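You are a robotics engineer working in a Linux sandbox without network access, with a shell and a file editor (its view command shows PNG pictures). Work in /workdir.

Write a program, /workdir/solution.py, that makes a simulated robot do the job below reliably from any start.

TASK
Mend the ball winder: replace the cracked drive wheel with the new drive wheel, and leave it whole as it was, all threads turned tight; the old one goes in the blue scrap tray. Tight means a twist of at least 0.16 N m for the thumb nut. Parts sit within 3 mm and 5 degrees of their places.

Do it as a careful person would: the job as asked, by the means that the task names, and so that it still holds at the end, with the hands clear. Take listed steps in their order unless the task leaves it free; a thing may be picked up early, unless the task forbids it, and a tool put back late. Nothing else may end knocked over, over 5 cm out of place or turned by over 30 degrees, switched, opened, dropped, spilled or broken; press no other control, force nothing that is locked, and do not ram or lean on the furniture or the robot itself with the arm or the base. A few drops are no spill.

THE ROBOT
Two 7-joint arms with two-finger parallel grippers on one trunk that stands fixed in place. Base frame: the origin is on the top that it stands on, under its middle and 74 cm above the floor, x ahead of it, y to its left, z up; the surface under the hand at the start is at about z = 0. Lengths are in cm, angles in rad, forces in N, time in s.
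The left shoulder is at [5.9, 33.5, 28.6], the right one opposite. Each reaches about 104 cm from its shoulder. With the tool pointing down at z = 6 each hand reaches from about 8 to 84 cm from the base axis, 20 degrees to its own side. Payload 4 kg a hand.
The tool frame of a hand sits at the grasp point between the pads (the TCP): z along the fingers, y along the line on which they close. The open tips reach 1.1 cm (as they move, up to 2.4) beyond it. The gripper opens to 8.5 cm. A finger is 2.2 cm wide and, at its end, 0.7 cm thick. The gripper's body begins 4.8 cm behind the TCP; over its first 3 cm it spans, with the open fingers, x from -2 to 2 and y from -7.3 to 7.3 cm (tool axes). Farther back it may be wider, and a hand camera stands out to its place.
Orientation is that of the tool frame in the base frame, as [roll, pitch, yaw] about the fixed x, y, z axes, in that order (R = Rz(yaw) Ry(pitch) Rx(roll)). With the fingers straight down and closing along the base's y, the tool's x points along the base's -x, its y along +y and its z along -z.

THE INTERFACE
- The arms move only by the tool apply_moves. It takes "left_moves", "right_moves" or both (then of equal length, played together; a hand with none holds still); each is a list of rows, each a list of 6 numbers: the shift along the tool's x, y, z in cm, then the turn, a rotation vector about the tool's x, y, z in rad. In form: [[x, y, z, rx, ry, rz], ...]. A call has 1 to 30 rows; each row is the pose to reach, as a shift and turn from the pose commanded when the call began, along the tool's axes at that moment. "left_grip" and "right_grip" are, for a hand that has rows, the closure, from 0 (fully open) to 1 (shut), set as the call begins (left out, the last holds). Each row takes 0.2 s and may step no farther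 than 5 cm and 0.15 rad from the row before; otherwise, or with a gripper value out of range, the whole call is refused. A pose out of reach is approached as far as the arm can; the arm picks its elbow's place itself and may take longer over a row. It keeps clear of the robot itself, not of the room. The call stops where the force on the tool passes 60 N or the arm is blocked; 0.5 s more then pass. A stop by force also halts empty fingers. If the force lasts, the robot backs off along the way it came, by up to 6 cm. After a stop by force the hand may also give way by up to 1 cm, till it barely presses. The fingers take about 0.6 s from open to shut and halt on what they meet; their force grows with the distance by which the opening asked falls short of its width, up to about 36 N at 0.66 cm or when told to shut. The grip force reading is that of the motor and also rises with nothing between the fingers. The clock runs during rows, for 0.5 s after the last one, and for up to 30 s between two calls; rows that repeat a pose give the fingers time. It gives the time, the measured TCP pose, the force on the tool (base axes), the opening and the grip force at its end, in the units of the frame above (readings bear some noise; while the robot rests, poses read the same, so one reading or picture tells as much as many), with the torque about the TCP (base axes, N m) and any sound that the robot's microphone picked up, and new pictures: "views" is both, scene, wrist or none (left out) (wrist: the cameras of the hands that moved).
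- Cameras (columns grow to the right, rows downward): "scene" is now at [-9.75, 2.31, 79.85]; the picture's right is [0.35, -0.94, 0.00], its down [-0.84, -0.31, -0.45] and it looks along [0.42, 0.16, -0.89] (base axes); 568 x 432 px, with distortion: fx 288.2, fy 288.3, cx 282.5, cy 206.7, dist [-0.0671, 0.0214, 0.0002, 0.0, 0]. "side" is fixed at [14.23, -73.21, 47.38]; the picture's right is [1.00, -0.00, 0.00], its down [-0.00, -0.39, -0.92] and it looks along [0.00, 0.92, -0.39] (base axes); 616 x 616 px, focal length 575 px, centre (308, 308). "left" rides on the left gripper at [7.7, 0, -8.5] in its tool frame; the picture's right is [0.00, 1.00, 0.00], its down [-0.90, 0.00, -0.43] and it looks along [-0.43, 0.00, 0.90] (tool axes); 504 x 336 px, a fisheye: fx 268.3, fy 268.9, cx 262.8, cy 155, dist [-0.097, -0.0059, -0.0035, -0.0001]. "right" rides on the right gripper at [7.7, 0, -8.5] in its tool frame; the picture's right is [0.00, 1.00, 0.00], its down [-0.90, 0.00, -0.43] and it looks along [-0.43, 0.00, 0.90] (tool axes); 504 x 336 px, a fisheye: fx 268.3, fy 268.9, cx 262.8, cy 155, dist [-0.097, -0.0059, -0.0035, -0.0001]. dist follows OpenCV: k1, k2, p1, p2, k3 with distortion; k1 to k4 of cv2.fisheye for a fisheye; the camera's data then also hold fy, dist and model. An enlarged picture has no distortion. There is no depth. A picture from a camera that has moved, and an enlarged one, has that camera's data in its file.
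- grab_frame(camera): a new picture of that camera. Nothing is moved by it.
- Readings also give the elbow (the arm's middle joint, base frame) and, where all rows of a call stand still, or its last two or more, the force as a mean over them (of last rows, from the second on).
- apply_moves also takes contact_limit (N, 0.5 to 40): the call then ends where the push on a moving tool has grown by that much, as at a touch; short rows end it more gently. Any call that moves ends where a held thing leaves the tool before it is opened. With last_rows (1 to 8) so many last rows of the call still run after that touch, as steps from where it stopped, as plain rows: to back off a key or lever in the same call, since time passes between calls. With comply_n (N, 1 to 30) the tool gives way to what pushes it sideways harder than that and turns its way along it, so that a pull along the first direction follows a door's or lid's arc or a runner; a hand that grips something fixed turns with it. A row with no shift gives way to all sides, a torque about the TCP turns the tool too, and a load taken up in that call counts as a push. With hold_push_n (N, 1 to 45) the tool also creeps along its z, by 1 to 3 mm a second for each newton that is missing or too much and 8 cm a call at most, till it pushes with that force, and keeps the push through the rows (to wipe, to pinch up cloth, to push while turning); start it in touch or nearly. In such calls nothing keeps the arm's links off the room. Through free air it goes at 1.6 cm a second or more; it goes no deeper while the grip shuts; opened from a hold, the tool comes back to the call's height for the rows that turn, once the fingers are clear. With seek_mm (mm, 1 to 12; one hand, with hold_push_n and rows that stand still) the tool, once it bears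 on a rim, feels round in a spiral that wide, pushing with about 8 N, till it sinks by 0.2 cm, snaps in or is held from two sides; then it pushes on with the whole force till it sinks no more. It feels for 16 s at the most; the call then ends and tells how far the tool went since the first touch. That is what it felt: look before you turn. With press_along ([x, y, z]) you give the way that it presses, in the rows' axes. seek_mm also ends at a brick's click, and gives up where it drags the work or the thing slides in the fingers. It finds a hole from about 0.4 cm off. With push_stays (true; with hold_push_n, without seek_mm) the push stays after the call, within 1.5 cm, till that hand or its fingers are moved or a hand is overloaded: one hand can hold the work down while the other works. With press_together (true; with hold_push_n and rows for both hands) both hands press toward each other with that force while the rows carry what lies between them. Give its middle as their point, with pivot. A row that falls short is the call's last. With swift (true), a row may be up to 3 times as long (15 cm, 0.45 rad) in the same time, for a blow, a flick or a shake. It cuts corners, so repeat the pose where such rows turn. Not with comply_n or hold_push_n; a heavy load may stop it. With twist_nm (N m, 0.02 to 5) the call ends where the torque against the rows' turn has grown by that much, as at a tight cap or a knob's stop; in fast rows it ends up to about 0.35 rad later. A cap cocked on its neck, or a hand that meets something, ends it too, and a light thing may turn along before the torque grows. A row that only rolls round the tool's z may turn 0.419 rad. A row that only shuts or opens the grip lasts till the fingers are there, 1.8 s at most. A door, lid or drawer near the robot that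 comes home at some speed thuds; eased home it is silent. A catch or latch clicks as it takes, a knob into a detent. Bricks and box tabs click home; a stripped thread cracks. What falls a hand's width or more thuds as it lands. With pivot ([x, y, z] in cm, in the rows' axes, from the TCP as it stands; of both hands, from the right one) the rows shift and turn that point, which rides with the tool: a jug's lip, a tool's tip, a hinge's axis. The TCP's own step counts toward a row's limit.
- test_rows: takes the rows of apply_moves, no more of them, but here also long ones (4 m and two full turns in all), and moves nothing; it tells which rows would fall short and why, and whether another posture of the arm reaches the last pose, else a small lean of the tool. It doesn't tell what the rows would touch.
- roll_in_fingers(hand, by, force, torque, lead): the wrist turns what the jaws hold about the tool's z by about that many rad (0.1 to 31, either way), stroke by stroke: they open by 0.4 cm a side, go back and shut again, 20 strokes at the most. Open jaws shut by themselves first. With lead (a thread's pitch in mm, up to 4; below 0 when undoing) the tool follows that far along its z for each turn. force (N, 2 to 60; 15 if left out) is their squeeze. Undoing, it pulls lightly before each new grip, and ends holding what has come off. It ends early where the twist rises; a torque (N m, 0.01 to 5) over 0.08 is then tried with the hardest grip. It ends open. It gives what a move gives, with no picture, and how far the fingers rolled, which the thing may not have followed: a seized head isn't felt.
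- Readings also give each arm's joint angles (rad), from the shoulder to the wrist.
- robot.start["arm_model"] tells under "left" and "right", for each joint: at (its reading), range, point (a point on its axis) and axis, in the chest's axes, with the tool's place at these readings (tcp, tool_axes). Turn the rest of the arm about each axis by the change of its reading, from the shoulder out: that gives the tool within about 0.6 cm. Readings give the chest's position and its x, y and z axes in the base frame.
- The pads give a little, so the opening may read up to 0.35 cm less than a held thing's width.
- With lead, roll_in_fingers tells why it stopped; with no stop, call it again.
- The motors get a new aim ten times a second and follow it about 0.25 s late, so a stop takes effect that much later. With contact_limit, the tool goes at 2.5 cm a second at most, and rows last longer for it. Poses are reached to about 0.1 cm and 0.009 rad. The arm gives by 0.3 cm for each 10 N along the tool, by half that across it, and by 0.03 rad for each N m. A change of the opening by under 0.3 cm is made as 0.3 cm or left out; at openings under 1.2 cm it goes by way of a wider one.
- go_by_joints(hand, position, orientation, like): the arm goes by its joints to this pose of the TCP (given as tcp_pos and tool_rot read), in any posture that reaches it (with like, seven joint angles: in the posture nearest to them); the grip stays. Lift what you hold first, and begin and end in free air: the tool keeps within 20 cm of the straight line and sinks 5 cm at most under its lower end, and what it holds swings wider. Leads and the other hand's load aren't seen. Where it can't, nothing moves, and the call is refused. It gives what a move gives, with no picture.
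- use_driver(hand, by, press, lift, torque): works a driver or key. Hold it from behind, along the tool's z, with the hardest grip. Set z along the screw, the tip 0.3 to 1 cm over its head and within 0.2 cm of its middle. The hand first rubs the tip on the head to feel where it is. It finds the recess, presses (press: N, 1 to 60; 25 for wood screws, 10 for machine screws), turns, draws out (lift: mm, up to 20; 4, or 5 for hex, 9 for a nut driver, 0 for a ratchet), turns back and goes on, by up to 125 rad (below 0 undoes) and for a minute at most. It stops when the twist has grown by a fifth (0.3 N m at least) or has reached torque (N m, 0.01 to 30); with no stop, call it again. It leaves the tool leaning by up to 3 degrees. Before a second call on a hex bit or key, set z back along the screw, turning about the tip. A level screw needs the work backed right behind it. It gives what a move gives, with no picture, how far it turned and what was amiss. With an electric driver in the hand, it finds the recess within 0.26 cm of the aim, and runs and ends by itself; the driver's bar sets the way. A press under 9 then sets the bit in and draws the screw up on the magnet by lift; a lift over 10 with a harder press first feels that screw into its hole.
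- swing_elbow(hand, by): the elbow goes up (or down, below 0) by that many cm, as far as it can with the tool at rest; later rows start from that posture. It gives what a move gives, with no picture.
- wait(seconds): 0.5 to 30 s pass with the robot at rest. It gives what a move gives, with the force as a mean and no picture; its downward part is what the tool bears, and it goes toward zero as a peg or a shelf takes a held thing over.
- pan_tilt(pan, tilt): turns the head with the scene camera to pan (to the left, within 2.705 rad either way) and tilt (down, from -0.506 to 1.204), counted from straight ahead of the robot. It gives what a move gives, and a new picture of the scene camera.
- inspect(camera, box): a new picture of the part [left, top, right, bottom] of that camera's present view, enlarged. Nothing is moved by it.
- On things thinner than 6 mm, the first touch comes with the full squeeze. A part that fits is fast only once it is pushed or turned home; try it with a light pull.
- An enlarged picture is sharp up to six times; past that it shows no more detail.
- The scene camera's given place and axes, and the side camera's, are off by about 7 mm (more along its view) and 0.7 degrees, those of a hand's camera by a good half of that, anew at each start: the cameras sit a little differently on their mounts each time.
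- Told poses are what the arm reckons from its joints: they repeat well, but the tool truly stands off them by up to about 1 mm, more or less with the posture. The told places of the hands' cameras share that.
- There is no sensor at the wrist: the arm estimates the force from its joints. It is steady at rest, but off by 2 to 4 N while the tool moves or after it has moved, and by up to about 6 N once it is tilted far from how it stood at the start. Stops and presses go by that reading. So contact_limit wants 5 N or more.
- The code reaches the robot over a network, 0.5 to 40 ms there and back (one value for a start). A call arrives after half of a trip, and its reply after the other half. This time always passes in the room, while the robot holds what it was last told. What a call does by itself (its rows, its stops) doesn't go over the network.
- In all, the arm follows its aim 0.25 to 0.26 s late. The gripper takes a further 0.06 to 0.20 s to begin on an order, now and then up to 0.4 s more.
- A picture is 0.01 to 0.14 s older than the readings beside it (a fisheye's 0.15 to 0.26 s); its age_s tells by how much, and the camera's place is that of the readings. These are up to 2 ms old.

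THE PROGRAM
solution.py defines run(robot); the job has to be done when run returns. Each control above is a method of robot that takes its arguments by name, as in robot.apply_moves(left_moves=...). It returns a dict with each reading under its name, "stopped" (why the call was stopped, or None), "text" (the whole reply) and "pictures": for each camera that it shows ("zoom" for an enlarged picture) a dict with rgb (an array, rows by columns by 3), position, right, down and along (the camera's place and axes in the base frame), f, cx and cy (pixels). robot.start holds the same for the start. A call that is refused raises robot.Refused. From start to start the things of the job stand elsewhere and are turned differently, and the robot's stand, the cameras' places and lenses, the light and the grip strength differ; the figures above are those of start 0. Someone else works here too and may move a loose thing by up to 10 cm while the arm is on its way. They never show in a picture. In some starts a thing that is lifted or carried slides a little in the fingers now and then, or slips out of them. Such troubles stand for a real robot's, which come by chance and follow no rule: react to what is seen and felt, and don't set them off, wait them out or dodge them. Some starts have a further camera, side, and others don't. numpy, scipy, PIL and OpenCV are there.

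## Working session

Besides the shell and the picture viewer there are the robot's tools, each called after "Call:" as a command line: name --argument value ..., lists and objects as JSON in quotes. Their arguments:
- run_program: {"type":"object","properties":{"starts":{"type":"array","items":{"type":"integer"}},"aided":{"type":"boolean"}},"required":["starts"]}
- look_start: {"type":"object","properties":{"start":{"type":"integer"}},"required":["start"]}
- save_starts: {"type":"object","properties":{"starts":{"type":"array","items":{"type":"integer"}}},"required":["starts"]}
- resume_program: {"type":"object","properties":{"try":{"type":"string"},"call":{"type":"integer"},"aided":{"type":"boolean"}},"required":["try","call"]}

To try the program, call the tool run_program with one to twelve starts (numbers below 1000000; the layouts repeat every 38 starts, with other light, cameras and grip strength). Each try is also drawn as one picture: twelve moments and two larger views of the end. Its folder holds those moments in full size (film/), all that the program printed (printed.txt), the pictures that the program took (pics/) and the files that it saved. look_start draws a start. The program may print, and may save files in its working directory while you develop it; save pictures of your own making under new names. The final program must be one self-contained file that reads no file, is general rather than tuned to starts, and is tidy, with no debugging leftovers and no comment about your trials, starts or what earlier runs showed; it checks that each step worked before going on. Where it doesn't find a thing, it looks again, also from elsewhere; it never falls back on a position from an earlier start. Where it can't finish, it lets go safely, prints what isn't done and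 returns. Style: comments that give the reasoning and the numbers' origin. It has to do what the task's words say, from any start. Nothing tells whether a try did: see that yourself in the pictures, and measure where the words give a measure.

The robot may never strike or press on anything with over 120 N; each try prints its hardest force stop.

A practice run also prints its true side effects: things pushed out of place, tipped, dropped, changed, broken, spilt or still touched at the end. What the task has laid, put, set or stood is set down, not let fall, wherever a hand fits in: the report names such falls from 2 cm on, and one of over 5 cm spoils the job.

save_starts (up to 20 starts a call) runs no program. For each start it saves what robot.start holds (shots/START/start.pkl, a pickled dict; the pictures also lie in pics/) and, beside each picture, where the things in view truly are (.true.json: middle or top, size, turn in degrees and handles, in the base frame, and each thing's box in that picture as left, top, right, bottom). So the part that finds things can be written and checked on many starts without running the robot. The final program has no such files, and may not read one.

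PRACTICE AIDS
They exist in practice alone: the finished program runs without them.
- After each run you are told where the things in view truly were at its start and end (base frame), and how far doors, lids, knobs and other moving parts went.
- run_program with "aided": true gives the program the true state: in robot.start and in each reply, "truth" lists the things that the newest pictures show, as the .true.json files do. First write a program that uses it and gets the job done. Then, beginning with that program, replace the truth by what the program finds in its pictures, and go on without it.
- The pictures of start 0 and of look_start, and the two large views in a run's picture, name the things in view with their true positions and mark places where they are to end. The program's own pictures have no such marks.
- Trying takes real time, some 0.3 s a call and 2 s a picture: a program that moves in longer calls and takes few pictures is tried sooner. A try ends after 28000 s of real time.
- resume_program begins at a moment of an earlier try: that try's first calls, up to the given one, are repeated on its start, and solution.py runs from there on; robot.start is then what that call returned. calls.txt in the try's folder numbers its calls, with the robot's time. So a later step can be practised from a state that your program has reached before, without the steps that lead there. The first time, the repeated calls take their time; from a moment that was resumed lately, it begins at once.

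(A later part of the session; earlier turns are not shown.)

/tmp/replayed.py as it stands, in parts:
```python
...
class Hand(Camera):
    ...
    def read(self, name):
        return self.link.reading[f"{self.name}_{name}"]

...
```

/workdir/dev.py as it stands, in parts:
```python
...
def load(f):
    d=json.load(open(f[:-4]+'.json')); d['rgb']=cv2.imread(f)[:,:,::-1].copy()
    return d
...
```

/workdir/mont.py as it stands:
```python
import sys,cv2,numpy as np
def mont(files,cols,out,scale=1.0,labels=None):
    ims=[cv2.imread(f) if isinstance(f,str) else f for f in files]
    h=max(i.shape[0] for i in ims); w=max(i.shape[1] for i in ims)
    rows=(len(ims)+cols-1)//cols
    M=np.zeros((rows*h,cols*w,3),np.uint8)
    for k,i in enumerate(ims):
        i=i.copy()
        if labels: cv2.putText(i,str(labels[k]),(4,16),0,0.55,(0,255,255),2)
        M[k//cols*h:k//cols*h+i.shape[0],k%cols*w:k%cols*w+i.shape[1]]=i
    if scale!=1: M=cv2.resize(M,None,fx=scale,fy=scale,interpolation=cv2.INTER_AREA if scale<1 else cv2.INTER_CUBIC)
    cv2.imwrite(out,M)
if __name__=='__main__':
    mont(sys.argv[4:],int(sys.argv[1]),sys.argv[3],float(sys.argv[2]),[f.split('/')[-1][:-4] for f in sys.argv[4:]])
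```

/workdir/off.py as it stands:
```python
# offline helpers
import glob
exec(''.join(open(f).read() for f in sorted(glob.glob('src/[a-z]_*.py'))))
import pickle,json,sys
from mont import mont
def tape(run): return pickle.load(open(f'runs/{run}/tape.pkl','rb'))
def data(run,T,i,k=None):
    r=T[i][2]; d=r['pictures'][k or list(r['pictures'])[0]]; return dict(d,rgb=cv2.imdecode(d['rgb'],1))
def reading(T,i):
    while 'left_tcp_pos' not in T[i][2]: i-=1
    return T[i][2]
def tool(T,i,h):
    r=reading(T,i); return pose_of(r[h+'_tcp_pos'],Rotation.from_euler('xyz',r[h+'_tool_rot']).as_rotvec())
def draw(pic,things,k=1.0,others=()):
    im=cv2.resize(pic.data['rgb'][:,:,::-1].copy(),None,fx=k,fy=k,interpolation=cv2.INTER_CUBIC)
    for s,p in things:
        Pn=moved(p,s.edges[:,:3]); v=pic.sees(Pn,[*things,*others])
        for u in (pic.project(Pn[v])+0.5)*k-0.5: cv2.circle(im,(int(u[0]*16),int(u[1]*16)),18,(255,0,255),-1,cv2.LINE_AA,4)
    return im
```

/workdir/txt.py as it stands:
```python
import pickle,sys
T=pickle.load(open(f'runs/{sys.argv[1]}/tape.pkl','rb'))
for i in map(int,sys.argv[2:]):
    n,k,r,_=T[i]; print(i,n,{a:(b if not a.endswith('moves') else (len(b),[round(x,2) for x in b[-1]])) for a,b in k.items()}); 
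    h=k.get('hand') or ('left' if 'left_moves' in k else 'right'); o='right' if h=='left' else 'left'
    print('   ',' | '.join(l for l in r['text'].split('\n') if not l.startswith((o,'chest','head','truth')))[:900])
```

```bash
cd /workdir; for s in 2 4 8 9 14; do echo start $s; grep -vE "Traceback|File|\^|^ " runs/018_start$s/log.txt | grep -B4 -A1 -m1 TROUBLE | cut -c1-220; done; for s in 2 4 8 9; do n=$(grep -m1 TROUBLE runs/018_start$s/log.txt | sed 's/\[\([0-9]*\)\].*/\1/'); python3 txt.py 018_start$s $((n-1)) $n | sed 's/| [a-z]*_joint angles.*allow//' | cut -c1-520; done; grep -h HOLD runs/018*/log.txt | awk '{x=$0; sub(/.*HOLD [a-z ]*\(/,"",x); split(x,a,/[ |)]+/); if (a[1]^2+a[3]^2>0.01 || a[5]^2>1) print}' | cut -c1-200
```

```text
start 2
[122] seated crank (0.00 0.00 4.20 | 0.2 tilt 0.0) 0.68  true (18.21 -21.84 6.6 | -170 0)
[130] gap 3.2
[131] NOTE crank (-0.00 0.00 -0.00 | -0.0 -0.0 0.2) 0.82 (0.03 -0.00 -0.03 | -0.1 -0.4 -0.0) 0.84
[132]    apply_moves stopped: stopped in row 12 (left hand): the held thing left the tool; the commanded pose is now the measured one
[132] TROUBLE: the crank has slipped out of the fingers
<run_path>.Impasse: recovery isn't written
start 4
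[132] seated crank (0.00 0.00 4.20 | -0.1 tilt 0.0) 0.67  true (22.36 -4.03 6.6 | -141 0)
[139] gap 3.19
[140] NOTE crank (-0.06 0.00 0.00 | -0.0 -0.0 0.4) 0.81 (0.02 -0.01 0.01 | -0.2 -0.3 0.0) 0.8
[143]    apply_moves stopped: stopped in row 7 (left hand): the held thing left the tool; the commanded pose is now the measured one
[143] TROUBLE: the crank has slipped out of the fingers
<run_path>.Impasse: recovery isn't written
start 8
[231] match collar (30.08 -2.00 0.00 | -45.3 tilt 0.0) share 0.92 col 1.00 moved 0.01 true (30.10 -2.00 0.5 | -46 0)
[239] gap 2.52
[240] NOTE collar (0.02 -0.01 0.00 | 0.0 0.0 -0.0) 0.93 (0.02 -0.01 0.02 | -0.0 -0.1 -0.0) 0.93
[243]    apply_moves stopped: stopped in row 5 (left hand): the held thing left the tool; the commanded pose is now the measured one
[243] TROUBLE: the collar has slipped out of the fingers
<run_path>.Impasse: recovery isn't written
start 9
[76] stroke 2.76 [-0.9, 0.5, -0.6] [-0.13, -0.19, -0.07] [25.8, 8.12, 9.92] 2.2
[77] pull 1.0 [25.77, 8.14, 10.43]
[78] NOTE thumb nut (0.07 -0.02 0.00 | 0.0 -0.0 -0.0) 0.97 (0.12 -0.03 -0.12 | -0.4 -1.5 -0.0) 0.98
[79]    apply_moves stopped: stopped in row 4 (right hand): the held thing left the tool; the commanded pose is now the measured one
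[79] TROUBLE: the thumb nut has slipped out of the fingers
<run_path>.Impasse: recovery isn't written
start 14
[170] match cracked wheel (5.33 -19.98 0.40 | 61.1 tilt 0.0) share 0.99 col 0.31 moved 0.08 true (5.30 -20.00 1.8 | 60 0)
[170] hub_turned (5.34 -19.98 0.40 | 59.9 tilt 0.0)
[170] ===== put_on new wheel
[171]    left hand would fall short: row 1, 2 (row 1: the arm would meet the other arm; short by 3.0 cm and 0.0 rad; another posture of the arm reaches the last pose)
[171] TROUBLE: the left hand has no free way
[176]    left hand would fall short: row 1, 2 (row 1: the arm would meet the other arm; short by 3.9 cm and 0.0 rad; another posture of the arm reaches the last pose)
131 inspect {'camera': 'left', 'box': [138, 73, 400, 336]}
    1.24 times; it has an f, cx and cy of its own
132 apply_moves {'left_moves': (13, [0.01, 0.02, -6.2, 0.0, 0.0, 0.0]), 'contact_limit': 15}
    time: 201.6 | left_tcp_pos: [18.08, -21.81, 12.12] | left_tool_rot: [3.138, -0.002, -2.963] | left_force: [-0.1, -0.7, -0.8] | left_ft_torque: [0.07, -0.14, -0.11] | left_finger_gap: 0.0 | left_finger_force: 24.0  a turn about the tool's z of: [2.094, -4.014] | stopped in row 12 (left hand): the held thing left the tool; the commanded pose is now the measured one
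142 test_rows {'left_moves': (8, [13.01, -4.78, 5.99, 0.05, -0.0, 0.43])}
    every row is in reach
143 apply_moves {'left_moves': (8, [13.01, -4.78, 5.99, 0.05, -0.0, 0.43])}
    time: 210.9 | left_tcp_pos: [15.69, -15.6, 8.21] | left_tool_rot: [-3.138, 0.112, -2.894] | left_force: [0.0, 0.1, 0.2] | left_ft_torque: [-0.02, 0.05, 0.08] | left_finger_gap: 0.0 | left_finger_force: 29.8  a turn about the tool's z of: [2.443, -4.887] | stopped in row 7 (left hand): the held thing left the tool; the commanded pose is now the measured one
242 test_rows {'left_moves': (9, [4.47, 13.93, -8.92, -0.0, -0.0, 0.57])}
    every row is in reach
243 apply_moves {'left_moves': (9, [4.47, 13.93, -8.92, -0.0, -0.0, 0.57])}
    time: 311.5 | left_tcp_pos: [29.59, -2.55, 10.26] | left_tool_rot: [3.138, 0.0, -1.084] | left_force: [-1.5, -2.0, -0.9] | left_ft_torque: [0.09, -0.1, 0.06] | left_finger_gap: 0.0 | left_finger_force: 27.8  a turn about the tool's z of: [4.014, -4.189] | stopped in row 5 (left hand): the held thing left the tool; the commanded pose is now the measured one
78 inspect {'camera': 'right', 'box': [206, 139, 331, 264]}
    3.63 times; it has an f, cx and cy of its own
79 apply_moves {'right_moves': (6, [0.01, 0.0, -2.56, 0.0, -0.0, -0.0]), 'contact_limit': 15}
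    time: 131.8 | right_tcp_pos: [25.73, 8.11, 12.04] | right_tool_rot: [3.141, -0.002, -2.965] | right_force: [0.1, 0.5, -1.8] | right_ft_torque: [-0.03, 0.05, 0.0] | right_finger_gap: 0.0 | right_finger_force: 30.8  a turn about the tool's z of: [5.934, -1.92] | stopped in row 4 (right hand): the held thing left the tool; the commanded pose is now the measured one
```

```bash
cd /workdir; cat > /tmp/a.py <<'E'
exec(open('off.py').read())
ims=[]
for run in ('018_start2','018_start4','018_start8','018_start9'):
    T=tape(run); i=[i for i,t in enumerate(T) if t[0]=='grab_frame' and t[1]['camera']!='scene'][-1]
    d=data(run,T,i); ims.append(cv2.resize(d['rgb'][:,:,::-1],None,fx=1.6,fy=1.6,interpolation=2))
    print([(x['name'],x['centre'],x['yaw'],x.get('tilt')) for x in T[i][2]['truth'] if x['name'] in('crank','collar','thumb nut')])
print([x for x in T[i][2]['truth'] if x['name']=='crank'])
mont(ims,2,'v/a.png')
E
python3 /tmp/a.py
```

```text
[('crank', [15.0, -22.7, 6.9], -167.0, 14), ('collar', [22.5, -8.5, 0.5], -151.0, 0), ('thumb nut', [14.1, -8.9, 0.7], 129.0, 0)]
[('crank', [14.6, -19.3, 2.4], -159.0, 0), ('collar', [34.4, -12.0, 0.5], -173.0, 0), ('thumb nut', [15.5, 8.3, 0.7], -67.0, 0)]
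[('crank', [21.4, -15.1, 6.6], -63.0, 0), ('collar', [30.0, -2.3, 0.5], -42.0, 0), ('thumb nut', [8.0, -18.5, 0.7], -25.0, 0)]
[('crank', [25.5, 5.5, 6.6], -97.0, 0), ('collar', [25.8, 8.1, 6.1], -97.0, 0), ('thumb nut', [25.8, 8.1, 8.0], -10.0, 0)]
[{'name': 'crank', 'centre': [25.5, 5.5, 6.6], 'size': [8.5, 3.2, 4.8], 'yaw': -97.0, 'tilt': 0, 'foot_top_z': [4.2, 9.0]}]
```

View /workdir/v/a.png

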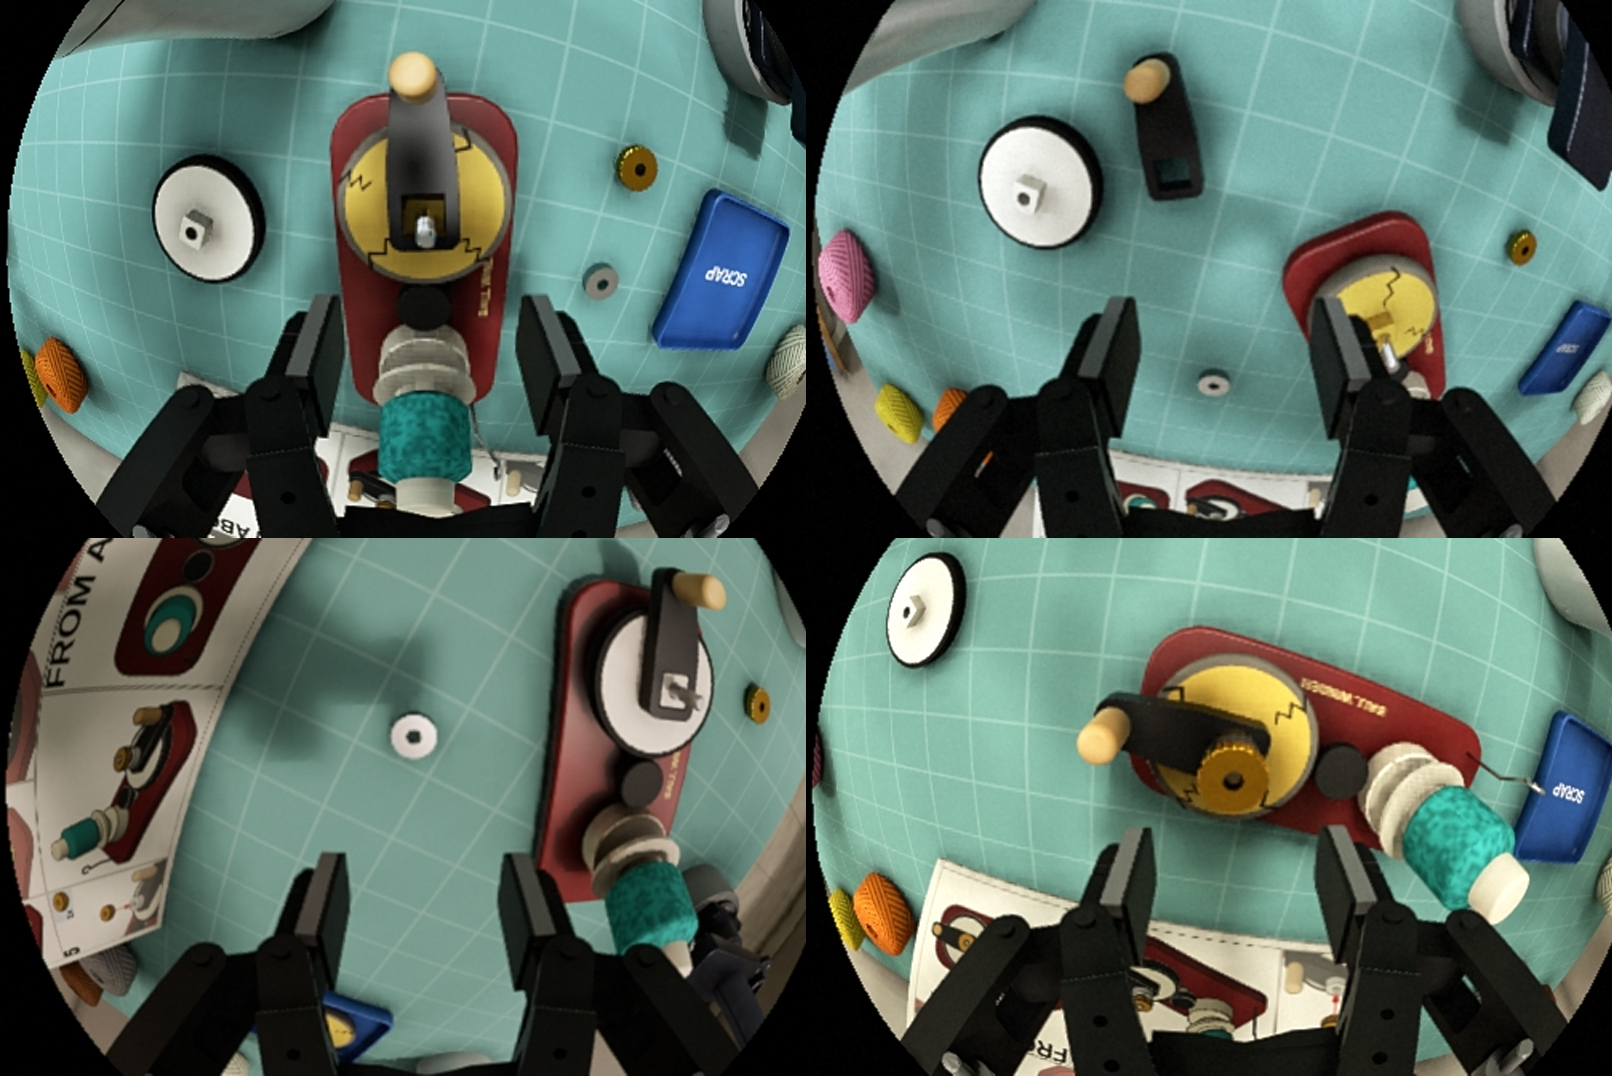

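```bash
cd /workdir; grep -E "CHOSE|short" runs/018_start14/log.txt | cut -c1-200; python3 txt.py 018_start14 159 168 171 | cut -c1-600; python3 - <<'E'
import pickle
T=pickle.load(open('runs/018_start14/tape.pkl','rb')); r=T[169][2]
print({k:r[k] for k in r if k.startswith('right_') and ('pos' in k or 'elbow' in k or 'joint' in k)})
print([[round(x,1) for x in row] for row in T[171][1]['left_moves']])
E
grep -h "short" runs/01[68]*/log.txt | cut -c1-170 | grep -v "other arm"
```

```text
[27] CHOSE right thumb nut lean 0.0 twist -0.41 -1.09 slack 17.5 22.8 (4.00 15.00 0.00 | 60.0 tilt 0.0)
[89] CHOSE right collar lean 0.0 twist -0.42 -0.34 slack 16.5 21.4 (27.50 12.50 0.00 | 75.0 tilt 0.0)
[116] CHOSE right crank lean 0.0 twist 0.11 -1.36 slack 16.2 22.7 (3.50 16.00 0.00 | 15.0 tilt 0.0)
[143] CHOSE left cracked wheel lean 0.0 twist 1.09 -1.03 slack 4.2 19.6 (4.98 -18.93 0.40 | -60.2 tilt 0.0)
[171]    left hand would fall short: row 1, 2 (row 1: the arm would meet the other arm; short by 3.0 cm and 0.0 rad; another posture of the arm reaches the last pose)
[176]    left hand would fall short: row 1, 2 (row 1: the arm would meet the other arm; short by 3.9 cm and 0.0 rad; another posture of the arm reaches the last pose)
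[181]    left hand would fall short: row 1, 2 (row 1: the arm would meet the other arm; short by 4.0 cm and 0.0 rad; another posture of the arm reaches the last pose)
[186]    left hand would fall short: row 1, 2 (row 1: the arm would meet the other arm; short by 4.0 cm and 0.0 rad; another posture of the arm reaches the last pose)
[191]    left hand would fall short: row 1, 2 (row 1: the arm would meet the other arm; short by 4.0 cm and 0.0 rad; another posture of the arm reaches the last pose)
159 apply_moves {'left_moves': (21, [-7.46, 26.63, 4.88, -0.0, 0.0, 0.4])}
    time: 225.6 | left_tcp_pos: [4.89, -18.91, 9.32] | left_tool_rot: [-3.138, -0.002, -0.527] | left_force: [-1.6, 0.8, 0.2] | left_ft_torque: [-0.12, -0.25, -0.05] | left_finger_gap: 1.8 | left_finger_force: 39.1 | left_joint angles: [1.445, 0.738, -0.244, 1.532, 0.213, 0.901, -1.236] | left_elbow: [10.08, 5.09, 59.8] | left joints allow a turn about the tool's z of: [0.175, -2.269]
168 apply_moves {'left_moves': (5, [0.04, 0.0, -6.5, 0.0, 0.0, -0.0])}
    time: 234.9 | left_tcp_pos: [5.34, -19.93, 10.81] | left_tool_rot: [-3.142, -0.006, -0.525] | left_force: [-3.2, -0.5, -0.5] | left_ft_torque: [0.02, -0.5, 0.07] | left_finger_gap: 3.85 | left_finger_force: 0.0 | left_joint angles: [1.442, 0.731, -0.239, 1.485, 0.202, 0.946, -1.215] | left_elbow: [10.1, 5.29, 60.0] | left joints allow a turn about the tool's z of: [0.0, -2.269]
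171 test_rows {'left_moves': (25, [-22.66, -77.98, -26.94, 0.0, -0.0, -1.47])}
    left hand would fall short: row 1, 2 (row 1: the arm would meet the other arm; short by 3.0 cm and 0.0 rad; another posture of the arm reaches the last pose)
{'right_tcp_pos': [37.55, -38.91, 37.53], 'right_joint angles': [-0.56, 0.031, -0.384, 1.611, 0.014, 1.504, -0.014], 'right_elbow': [6.6, -34.1, 70.61]}
[[0.0, 0.0, -4.0, 0.0, 0.0, -0.0], [0.0, 0.0, -4.0, 0.0, 0.0, -0.0], [1.3, -4.0, -5.0, 0.0, -0.0, -0.1], [2.3, -8.0, -6.0, 0.0, -0.0, -0.1], [3.2, -12.0, -7.0, 0.0, -0.0, -0.2], [3.8, -15.8, -7.9, 0.0, -0.0, -0.3], [4.2, -19.6, -8.9, 0.0, -0.0, -0.3], [4.5, -23.4, -9.9, 0.0, -0.0, -0.4], [4.5, -27.1, -10.9, 0.0, -0.0, -0.4], [4.3, -30.7, -11.9, 0.0, -0.0, -0.5], [3.9, -34.3, -12.9, 0.0, -0.0, -0.6], [3.4, -37.8, -13.9, 0.0, -0.0, -0.6], [2.6, -41.2, -14.9, 0.0, -0.0, -0.7], [1.6, -44.6, -15.9, 0.0, -0.0, -0.8], [0.4, -47.9, -16.9, 0.0, -0.0, -0.8], [-1.0, -51.2, -17.9, 0.0, -0.0, -0.9], [-2.6, -54.4, -18.9, 0.0, -0.0, -1.0], [-4.4, -57.6, -19.9, 0.0, -0.0, -1.0], [-6.4, -60.7, -20.9, 0.0, -0.0, -1.1], [-8.6, -63.7, -21.9, 0.0, -0.0, -1.2], [-11.0, -66.7, -22.9, 0.0, -0.0, -1.2], [-13.6, -69.6, -23.9, 0.0, -0.0, -1.3], [-16.4, -72.5, -24.9, 0.0, -0.0, -1.3], [-19.4, -75.2, -25.9, 0.0, -0.0, -1.4], [-22.7, -78.0, -26.9, 0.0, -0.0, -1.5]]
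```

View /workdir/runs/018_start14/film.png

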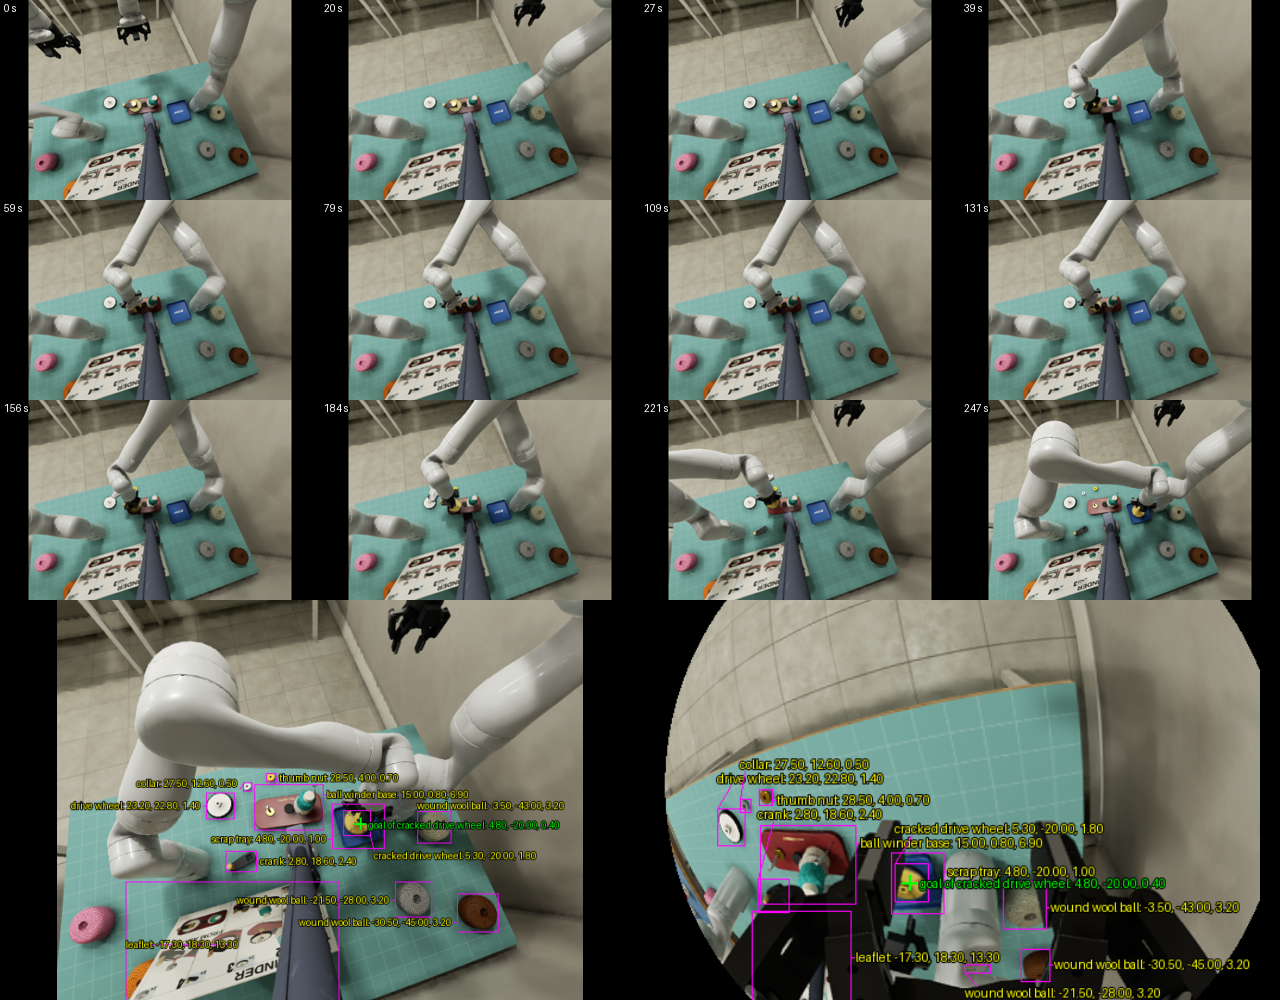

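```bash
cd /workdir; ls; wc -l src/*.py; cat build.sh; cat dbg.py; ls runs | tail -30
```

```text
build.sh
bun.pkl
bun.py
bun2.pkl
bun2.py
cal.py
col.py
dbg.py
dev.py
dims.py
ed.py
ev.py
fing.py
lay.py
lib0.py
lib1.py
lib2.py
mont.py
off.py
pics
replay.py
runs
shots
snd.py
solution.py
src
start0
t_spot.py
tab.py
txt.py
v
x0.npy
x_collect.py
x_map.py
x_nut.py
  324 src/a_vision.py
   69 src/b_things.py
   66 src/c_room.py
  319 src/d_hand.py
  139 src/e_scene.py
  424 src/f_job.py
    4 src/z_run.py
 1345 total
#!/bin/bash
# build.sh            -> final program;  build.sh dbg [extra.py] -> with recorder
cd /workdir; cat src/[a-z]_*.py > solution.py
if [ "$1" = dbg ]; then cat dbg.py >> solution.py; [ -n "$2" ] && cat $2 >> solution.py; fi
python3 -c "import ast;ast.parse(open('solution.py').read())"


# ======== development only: record / replay ========
import pickle, time, os, json, traceback, sys
def _strip(r):
    r=dict(r); r['pictures']={k:dict(v,rgb=cv2.imencode('.png',np.ascontiguousarray(v['rgb']),[cv2.IMWRITE_PNG_COMPRESSION,1])[1]) for k,v in (r.get('pictures') or {}).items()}
    return r
class EndOfLog(Exception): pass
class Tape:
    def __init__(s,robot,folder=None,upto=0):
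        s.robot=robot; s.log=[]; s.n=0; s.upto=upto; s.folder=folder; s.t0=time.time(); s.real={}
        s.Refused=robot.Refused if robot else type('Refused',(Exception,),{})
        if folder:
            s.old=pickle.load(open(folder+'/tape.pkl','rb')); s.start=s.dress(0)
        else: s.start=robot.start
        s.log.append(s.old[0] if folder else ('start',{},_strip(s.start),None))
        s.truth={}; s.note(s.start)
    def note(s,r):
        for t in r.get('truth') or []: s.truth[t['name']]=t
    def dress(s,i):
        r=dict(s.old[i][2]); r['pictures']={k:dict(v,rgb=cv2.imdecode(v['rgb'],1)) for k,v in r['pictures'].items()}
        return r
    def __getattr__(s,name):
        def call(**k):
            s.n+=1
            if s.n<=s.upto:
                if s.n>=len(s.old): raise EndOfLog('end')
                if s.old[s.n][0]!=name: raise EndOfLog(f'call {s.n}: {name} instead of {s.old[s.n][0]}')
                r=s.dress(s.n); s.log.append(s.old[s.n]); s.note(r); return r
            if s.robot is None: raise EndOfLog('end')
            if s.n>1500 or time.time()-s.t0>3000: raise EndOfLog('budget')
            t=time.time(); r=getattr(s.robot,name)(**k); e=s.real.setdefault(name,[0,0.]); e[0]+=1; e[1]+=time.time()-t
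            s.log.append((name,k,_strip(r),None)); s.note(r)
            if r.get('stopped'): say(f'   {name} stopped: {r["stopped"][:150]}')
            if name=='test_rows' and 'short' in r['text']: say('  ',r['text'][:300])
            return r
        return call
TAPE=None
def P(p): return '(%.2f %.2f %.2f | %.1f tilt %.1f)'%(*p[:3,3],np.degrees(wrap(yaw_of(p))),np.degrees(tilt_of(p))) if p is not None else 'None'
def say(*a):
    if TAPE.robot is None: print(f'[{TAPE.n}]',*a)
    else:
        with open('log.txt','a') as f: print(f'[{TAPE.n}]',*a,file=f)
def D(a,b):
    d=inverse(a)@b; return '(%.2f %.2f %.2f | %.1f %.1f %.1f)'%(*d[:3,3],*np.degrees(turn_of(d)))
def trace(cls,name,show):
    if not hasattr(cls,name): return
    f=getattr(cls,name)
    def g(self,*a,**k):
        r=f(self,*a,**k); t=show(self,r,*a,**k)
        if t: say(name,t)
        return r
    setattr(cls,name,g)
TRUE={'ball winder':'ball winder base','scrap tray':'blue scrap tray','new wheel':'drive wheel','cracked wheel':'cracked drive wheel'}
def true_of(shape):
    t=TAPE.truth.get(TRUE.get(shape.name,shape.name))
    if not t: return ''
    c=np.array(t.get('centre',t.get('top')),float); y=np.radians(t['yaw']); o={'ball winder':5.8,'crank':-2.65}.get(shape.name,0)
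    return ' true (%.2f %.2f %.1f | %.0f %s)'%(c[0]+o*np.cos(y),c[1]+o*np.sin(y),c[2],t['yaw'],t.get('tilt',''))
trace(Bench,'match',lambda s,r,pic,shape,near,*a,**k: f'{shape.name} {P(r[0])} share {r[1]:.2f} col {pic.colour_score(shape.marks,r[0]):.2f} moved {apart(r[0],near):.2f}'+true_of(shape))
trace(Bench,'hub_turned',lambda s,r,*a: P(r))
trace(Hand,'calibrate',lambda s,r: f'{s.name} {r} {s.mount[:3,3].round(3)} {turn_of(s.mount).round(4)}')
_run=run
def run(robot):
    global TAPE
    TAPE=Tape(robot,*RESUME)
    try: (MAIN or _run)(TAPE)
    except EndOfLog as e: print('ended:',e)
    except Exception as e: say(traceback.format_exc()); print('EXC',repr(e))
    finally:
        if robot is not None: pickle.dump(TAPE.log,open('tape.pkl','wb')); pickle.dump(LOOKS,open('looks.pkl','wb'))
        print('calls',TAPE.n,'sim',[r[2]['time'] for r in TAPE.log if 'time' in r[2]][-1],'real',round(time.time()-TAPE.t0))
RESUME=(); MAIN=None
_match=Bench.match
def _rec(self,picture,shape,near,*a):
    r=_match(self,picture,shape,near,*a)
    if TAPE.robot is not None:
        t=TAPE.truth.get(TRUE.get(shape.name,shape.name))
        LOOKS.append(dict(n=TAPE.n,shape=shape.name,near=near,args=a,eye=picture.pose,result=r,truth=dict(TAPE.truth),
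            blinds=[(s.prisms,p) for s,p in picture.blinds],places={k.name:v for k,v in self.places.items()},stack={k.name:v for k,v in self.stack.items()}))
    return r
Bench.match=_rec; LOOKS=[]
012_start0
012_start5
013_start0
013_start10
013_start12
013_start16
013_start5
013_start7
014_start0
014_start1
014_start5
014_start6
015_start0
016_start0
016_start1
016_start2
016_start3
016_start5
016_start6
017_start0
018_start10
018_start11
018_start12
018_start13
018_start14
018_start2
018_start4
018_start7
018_start8
018_start9
```

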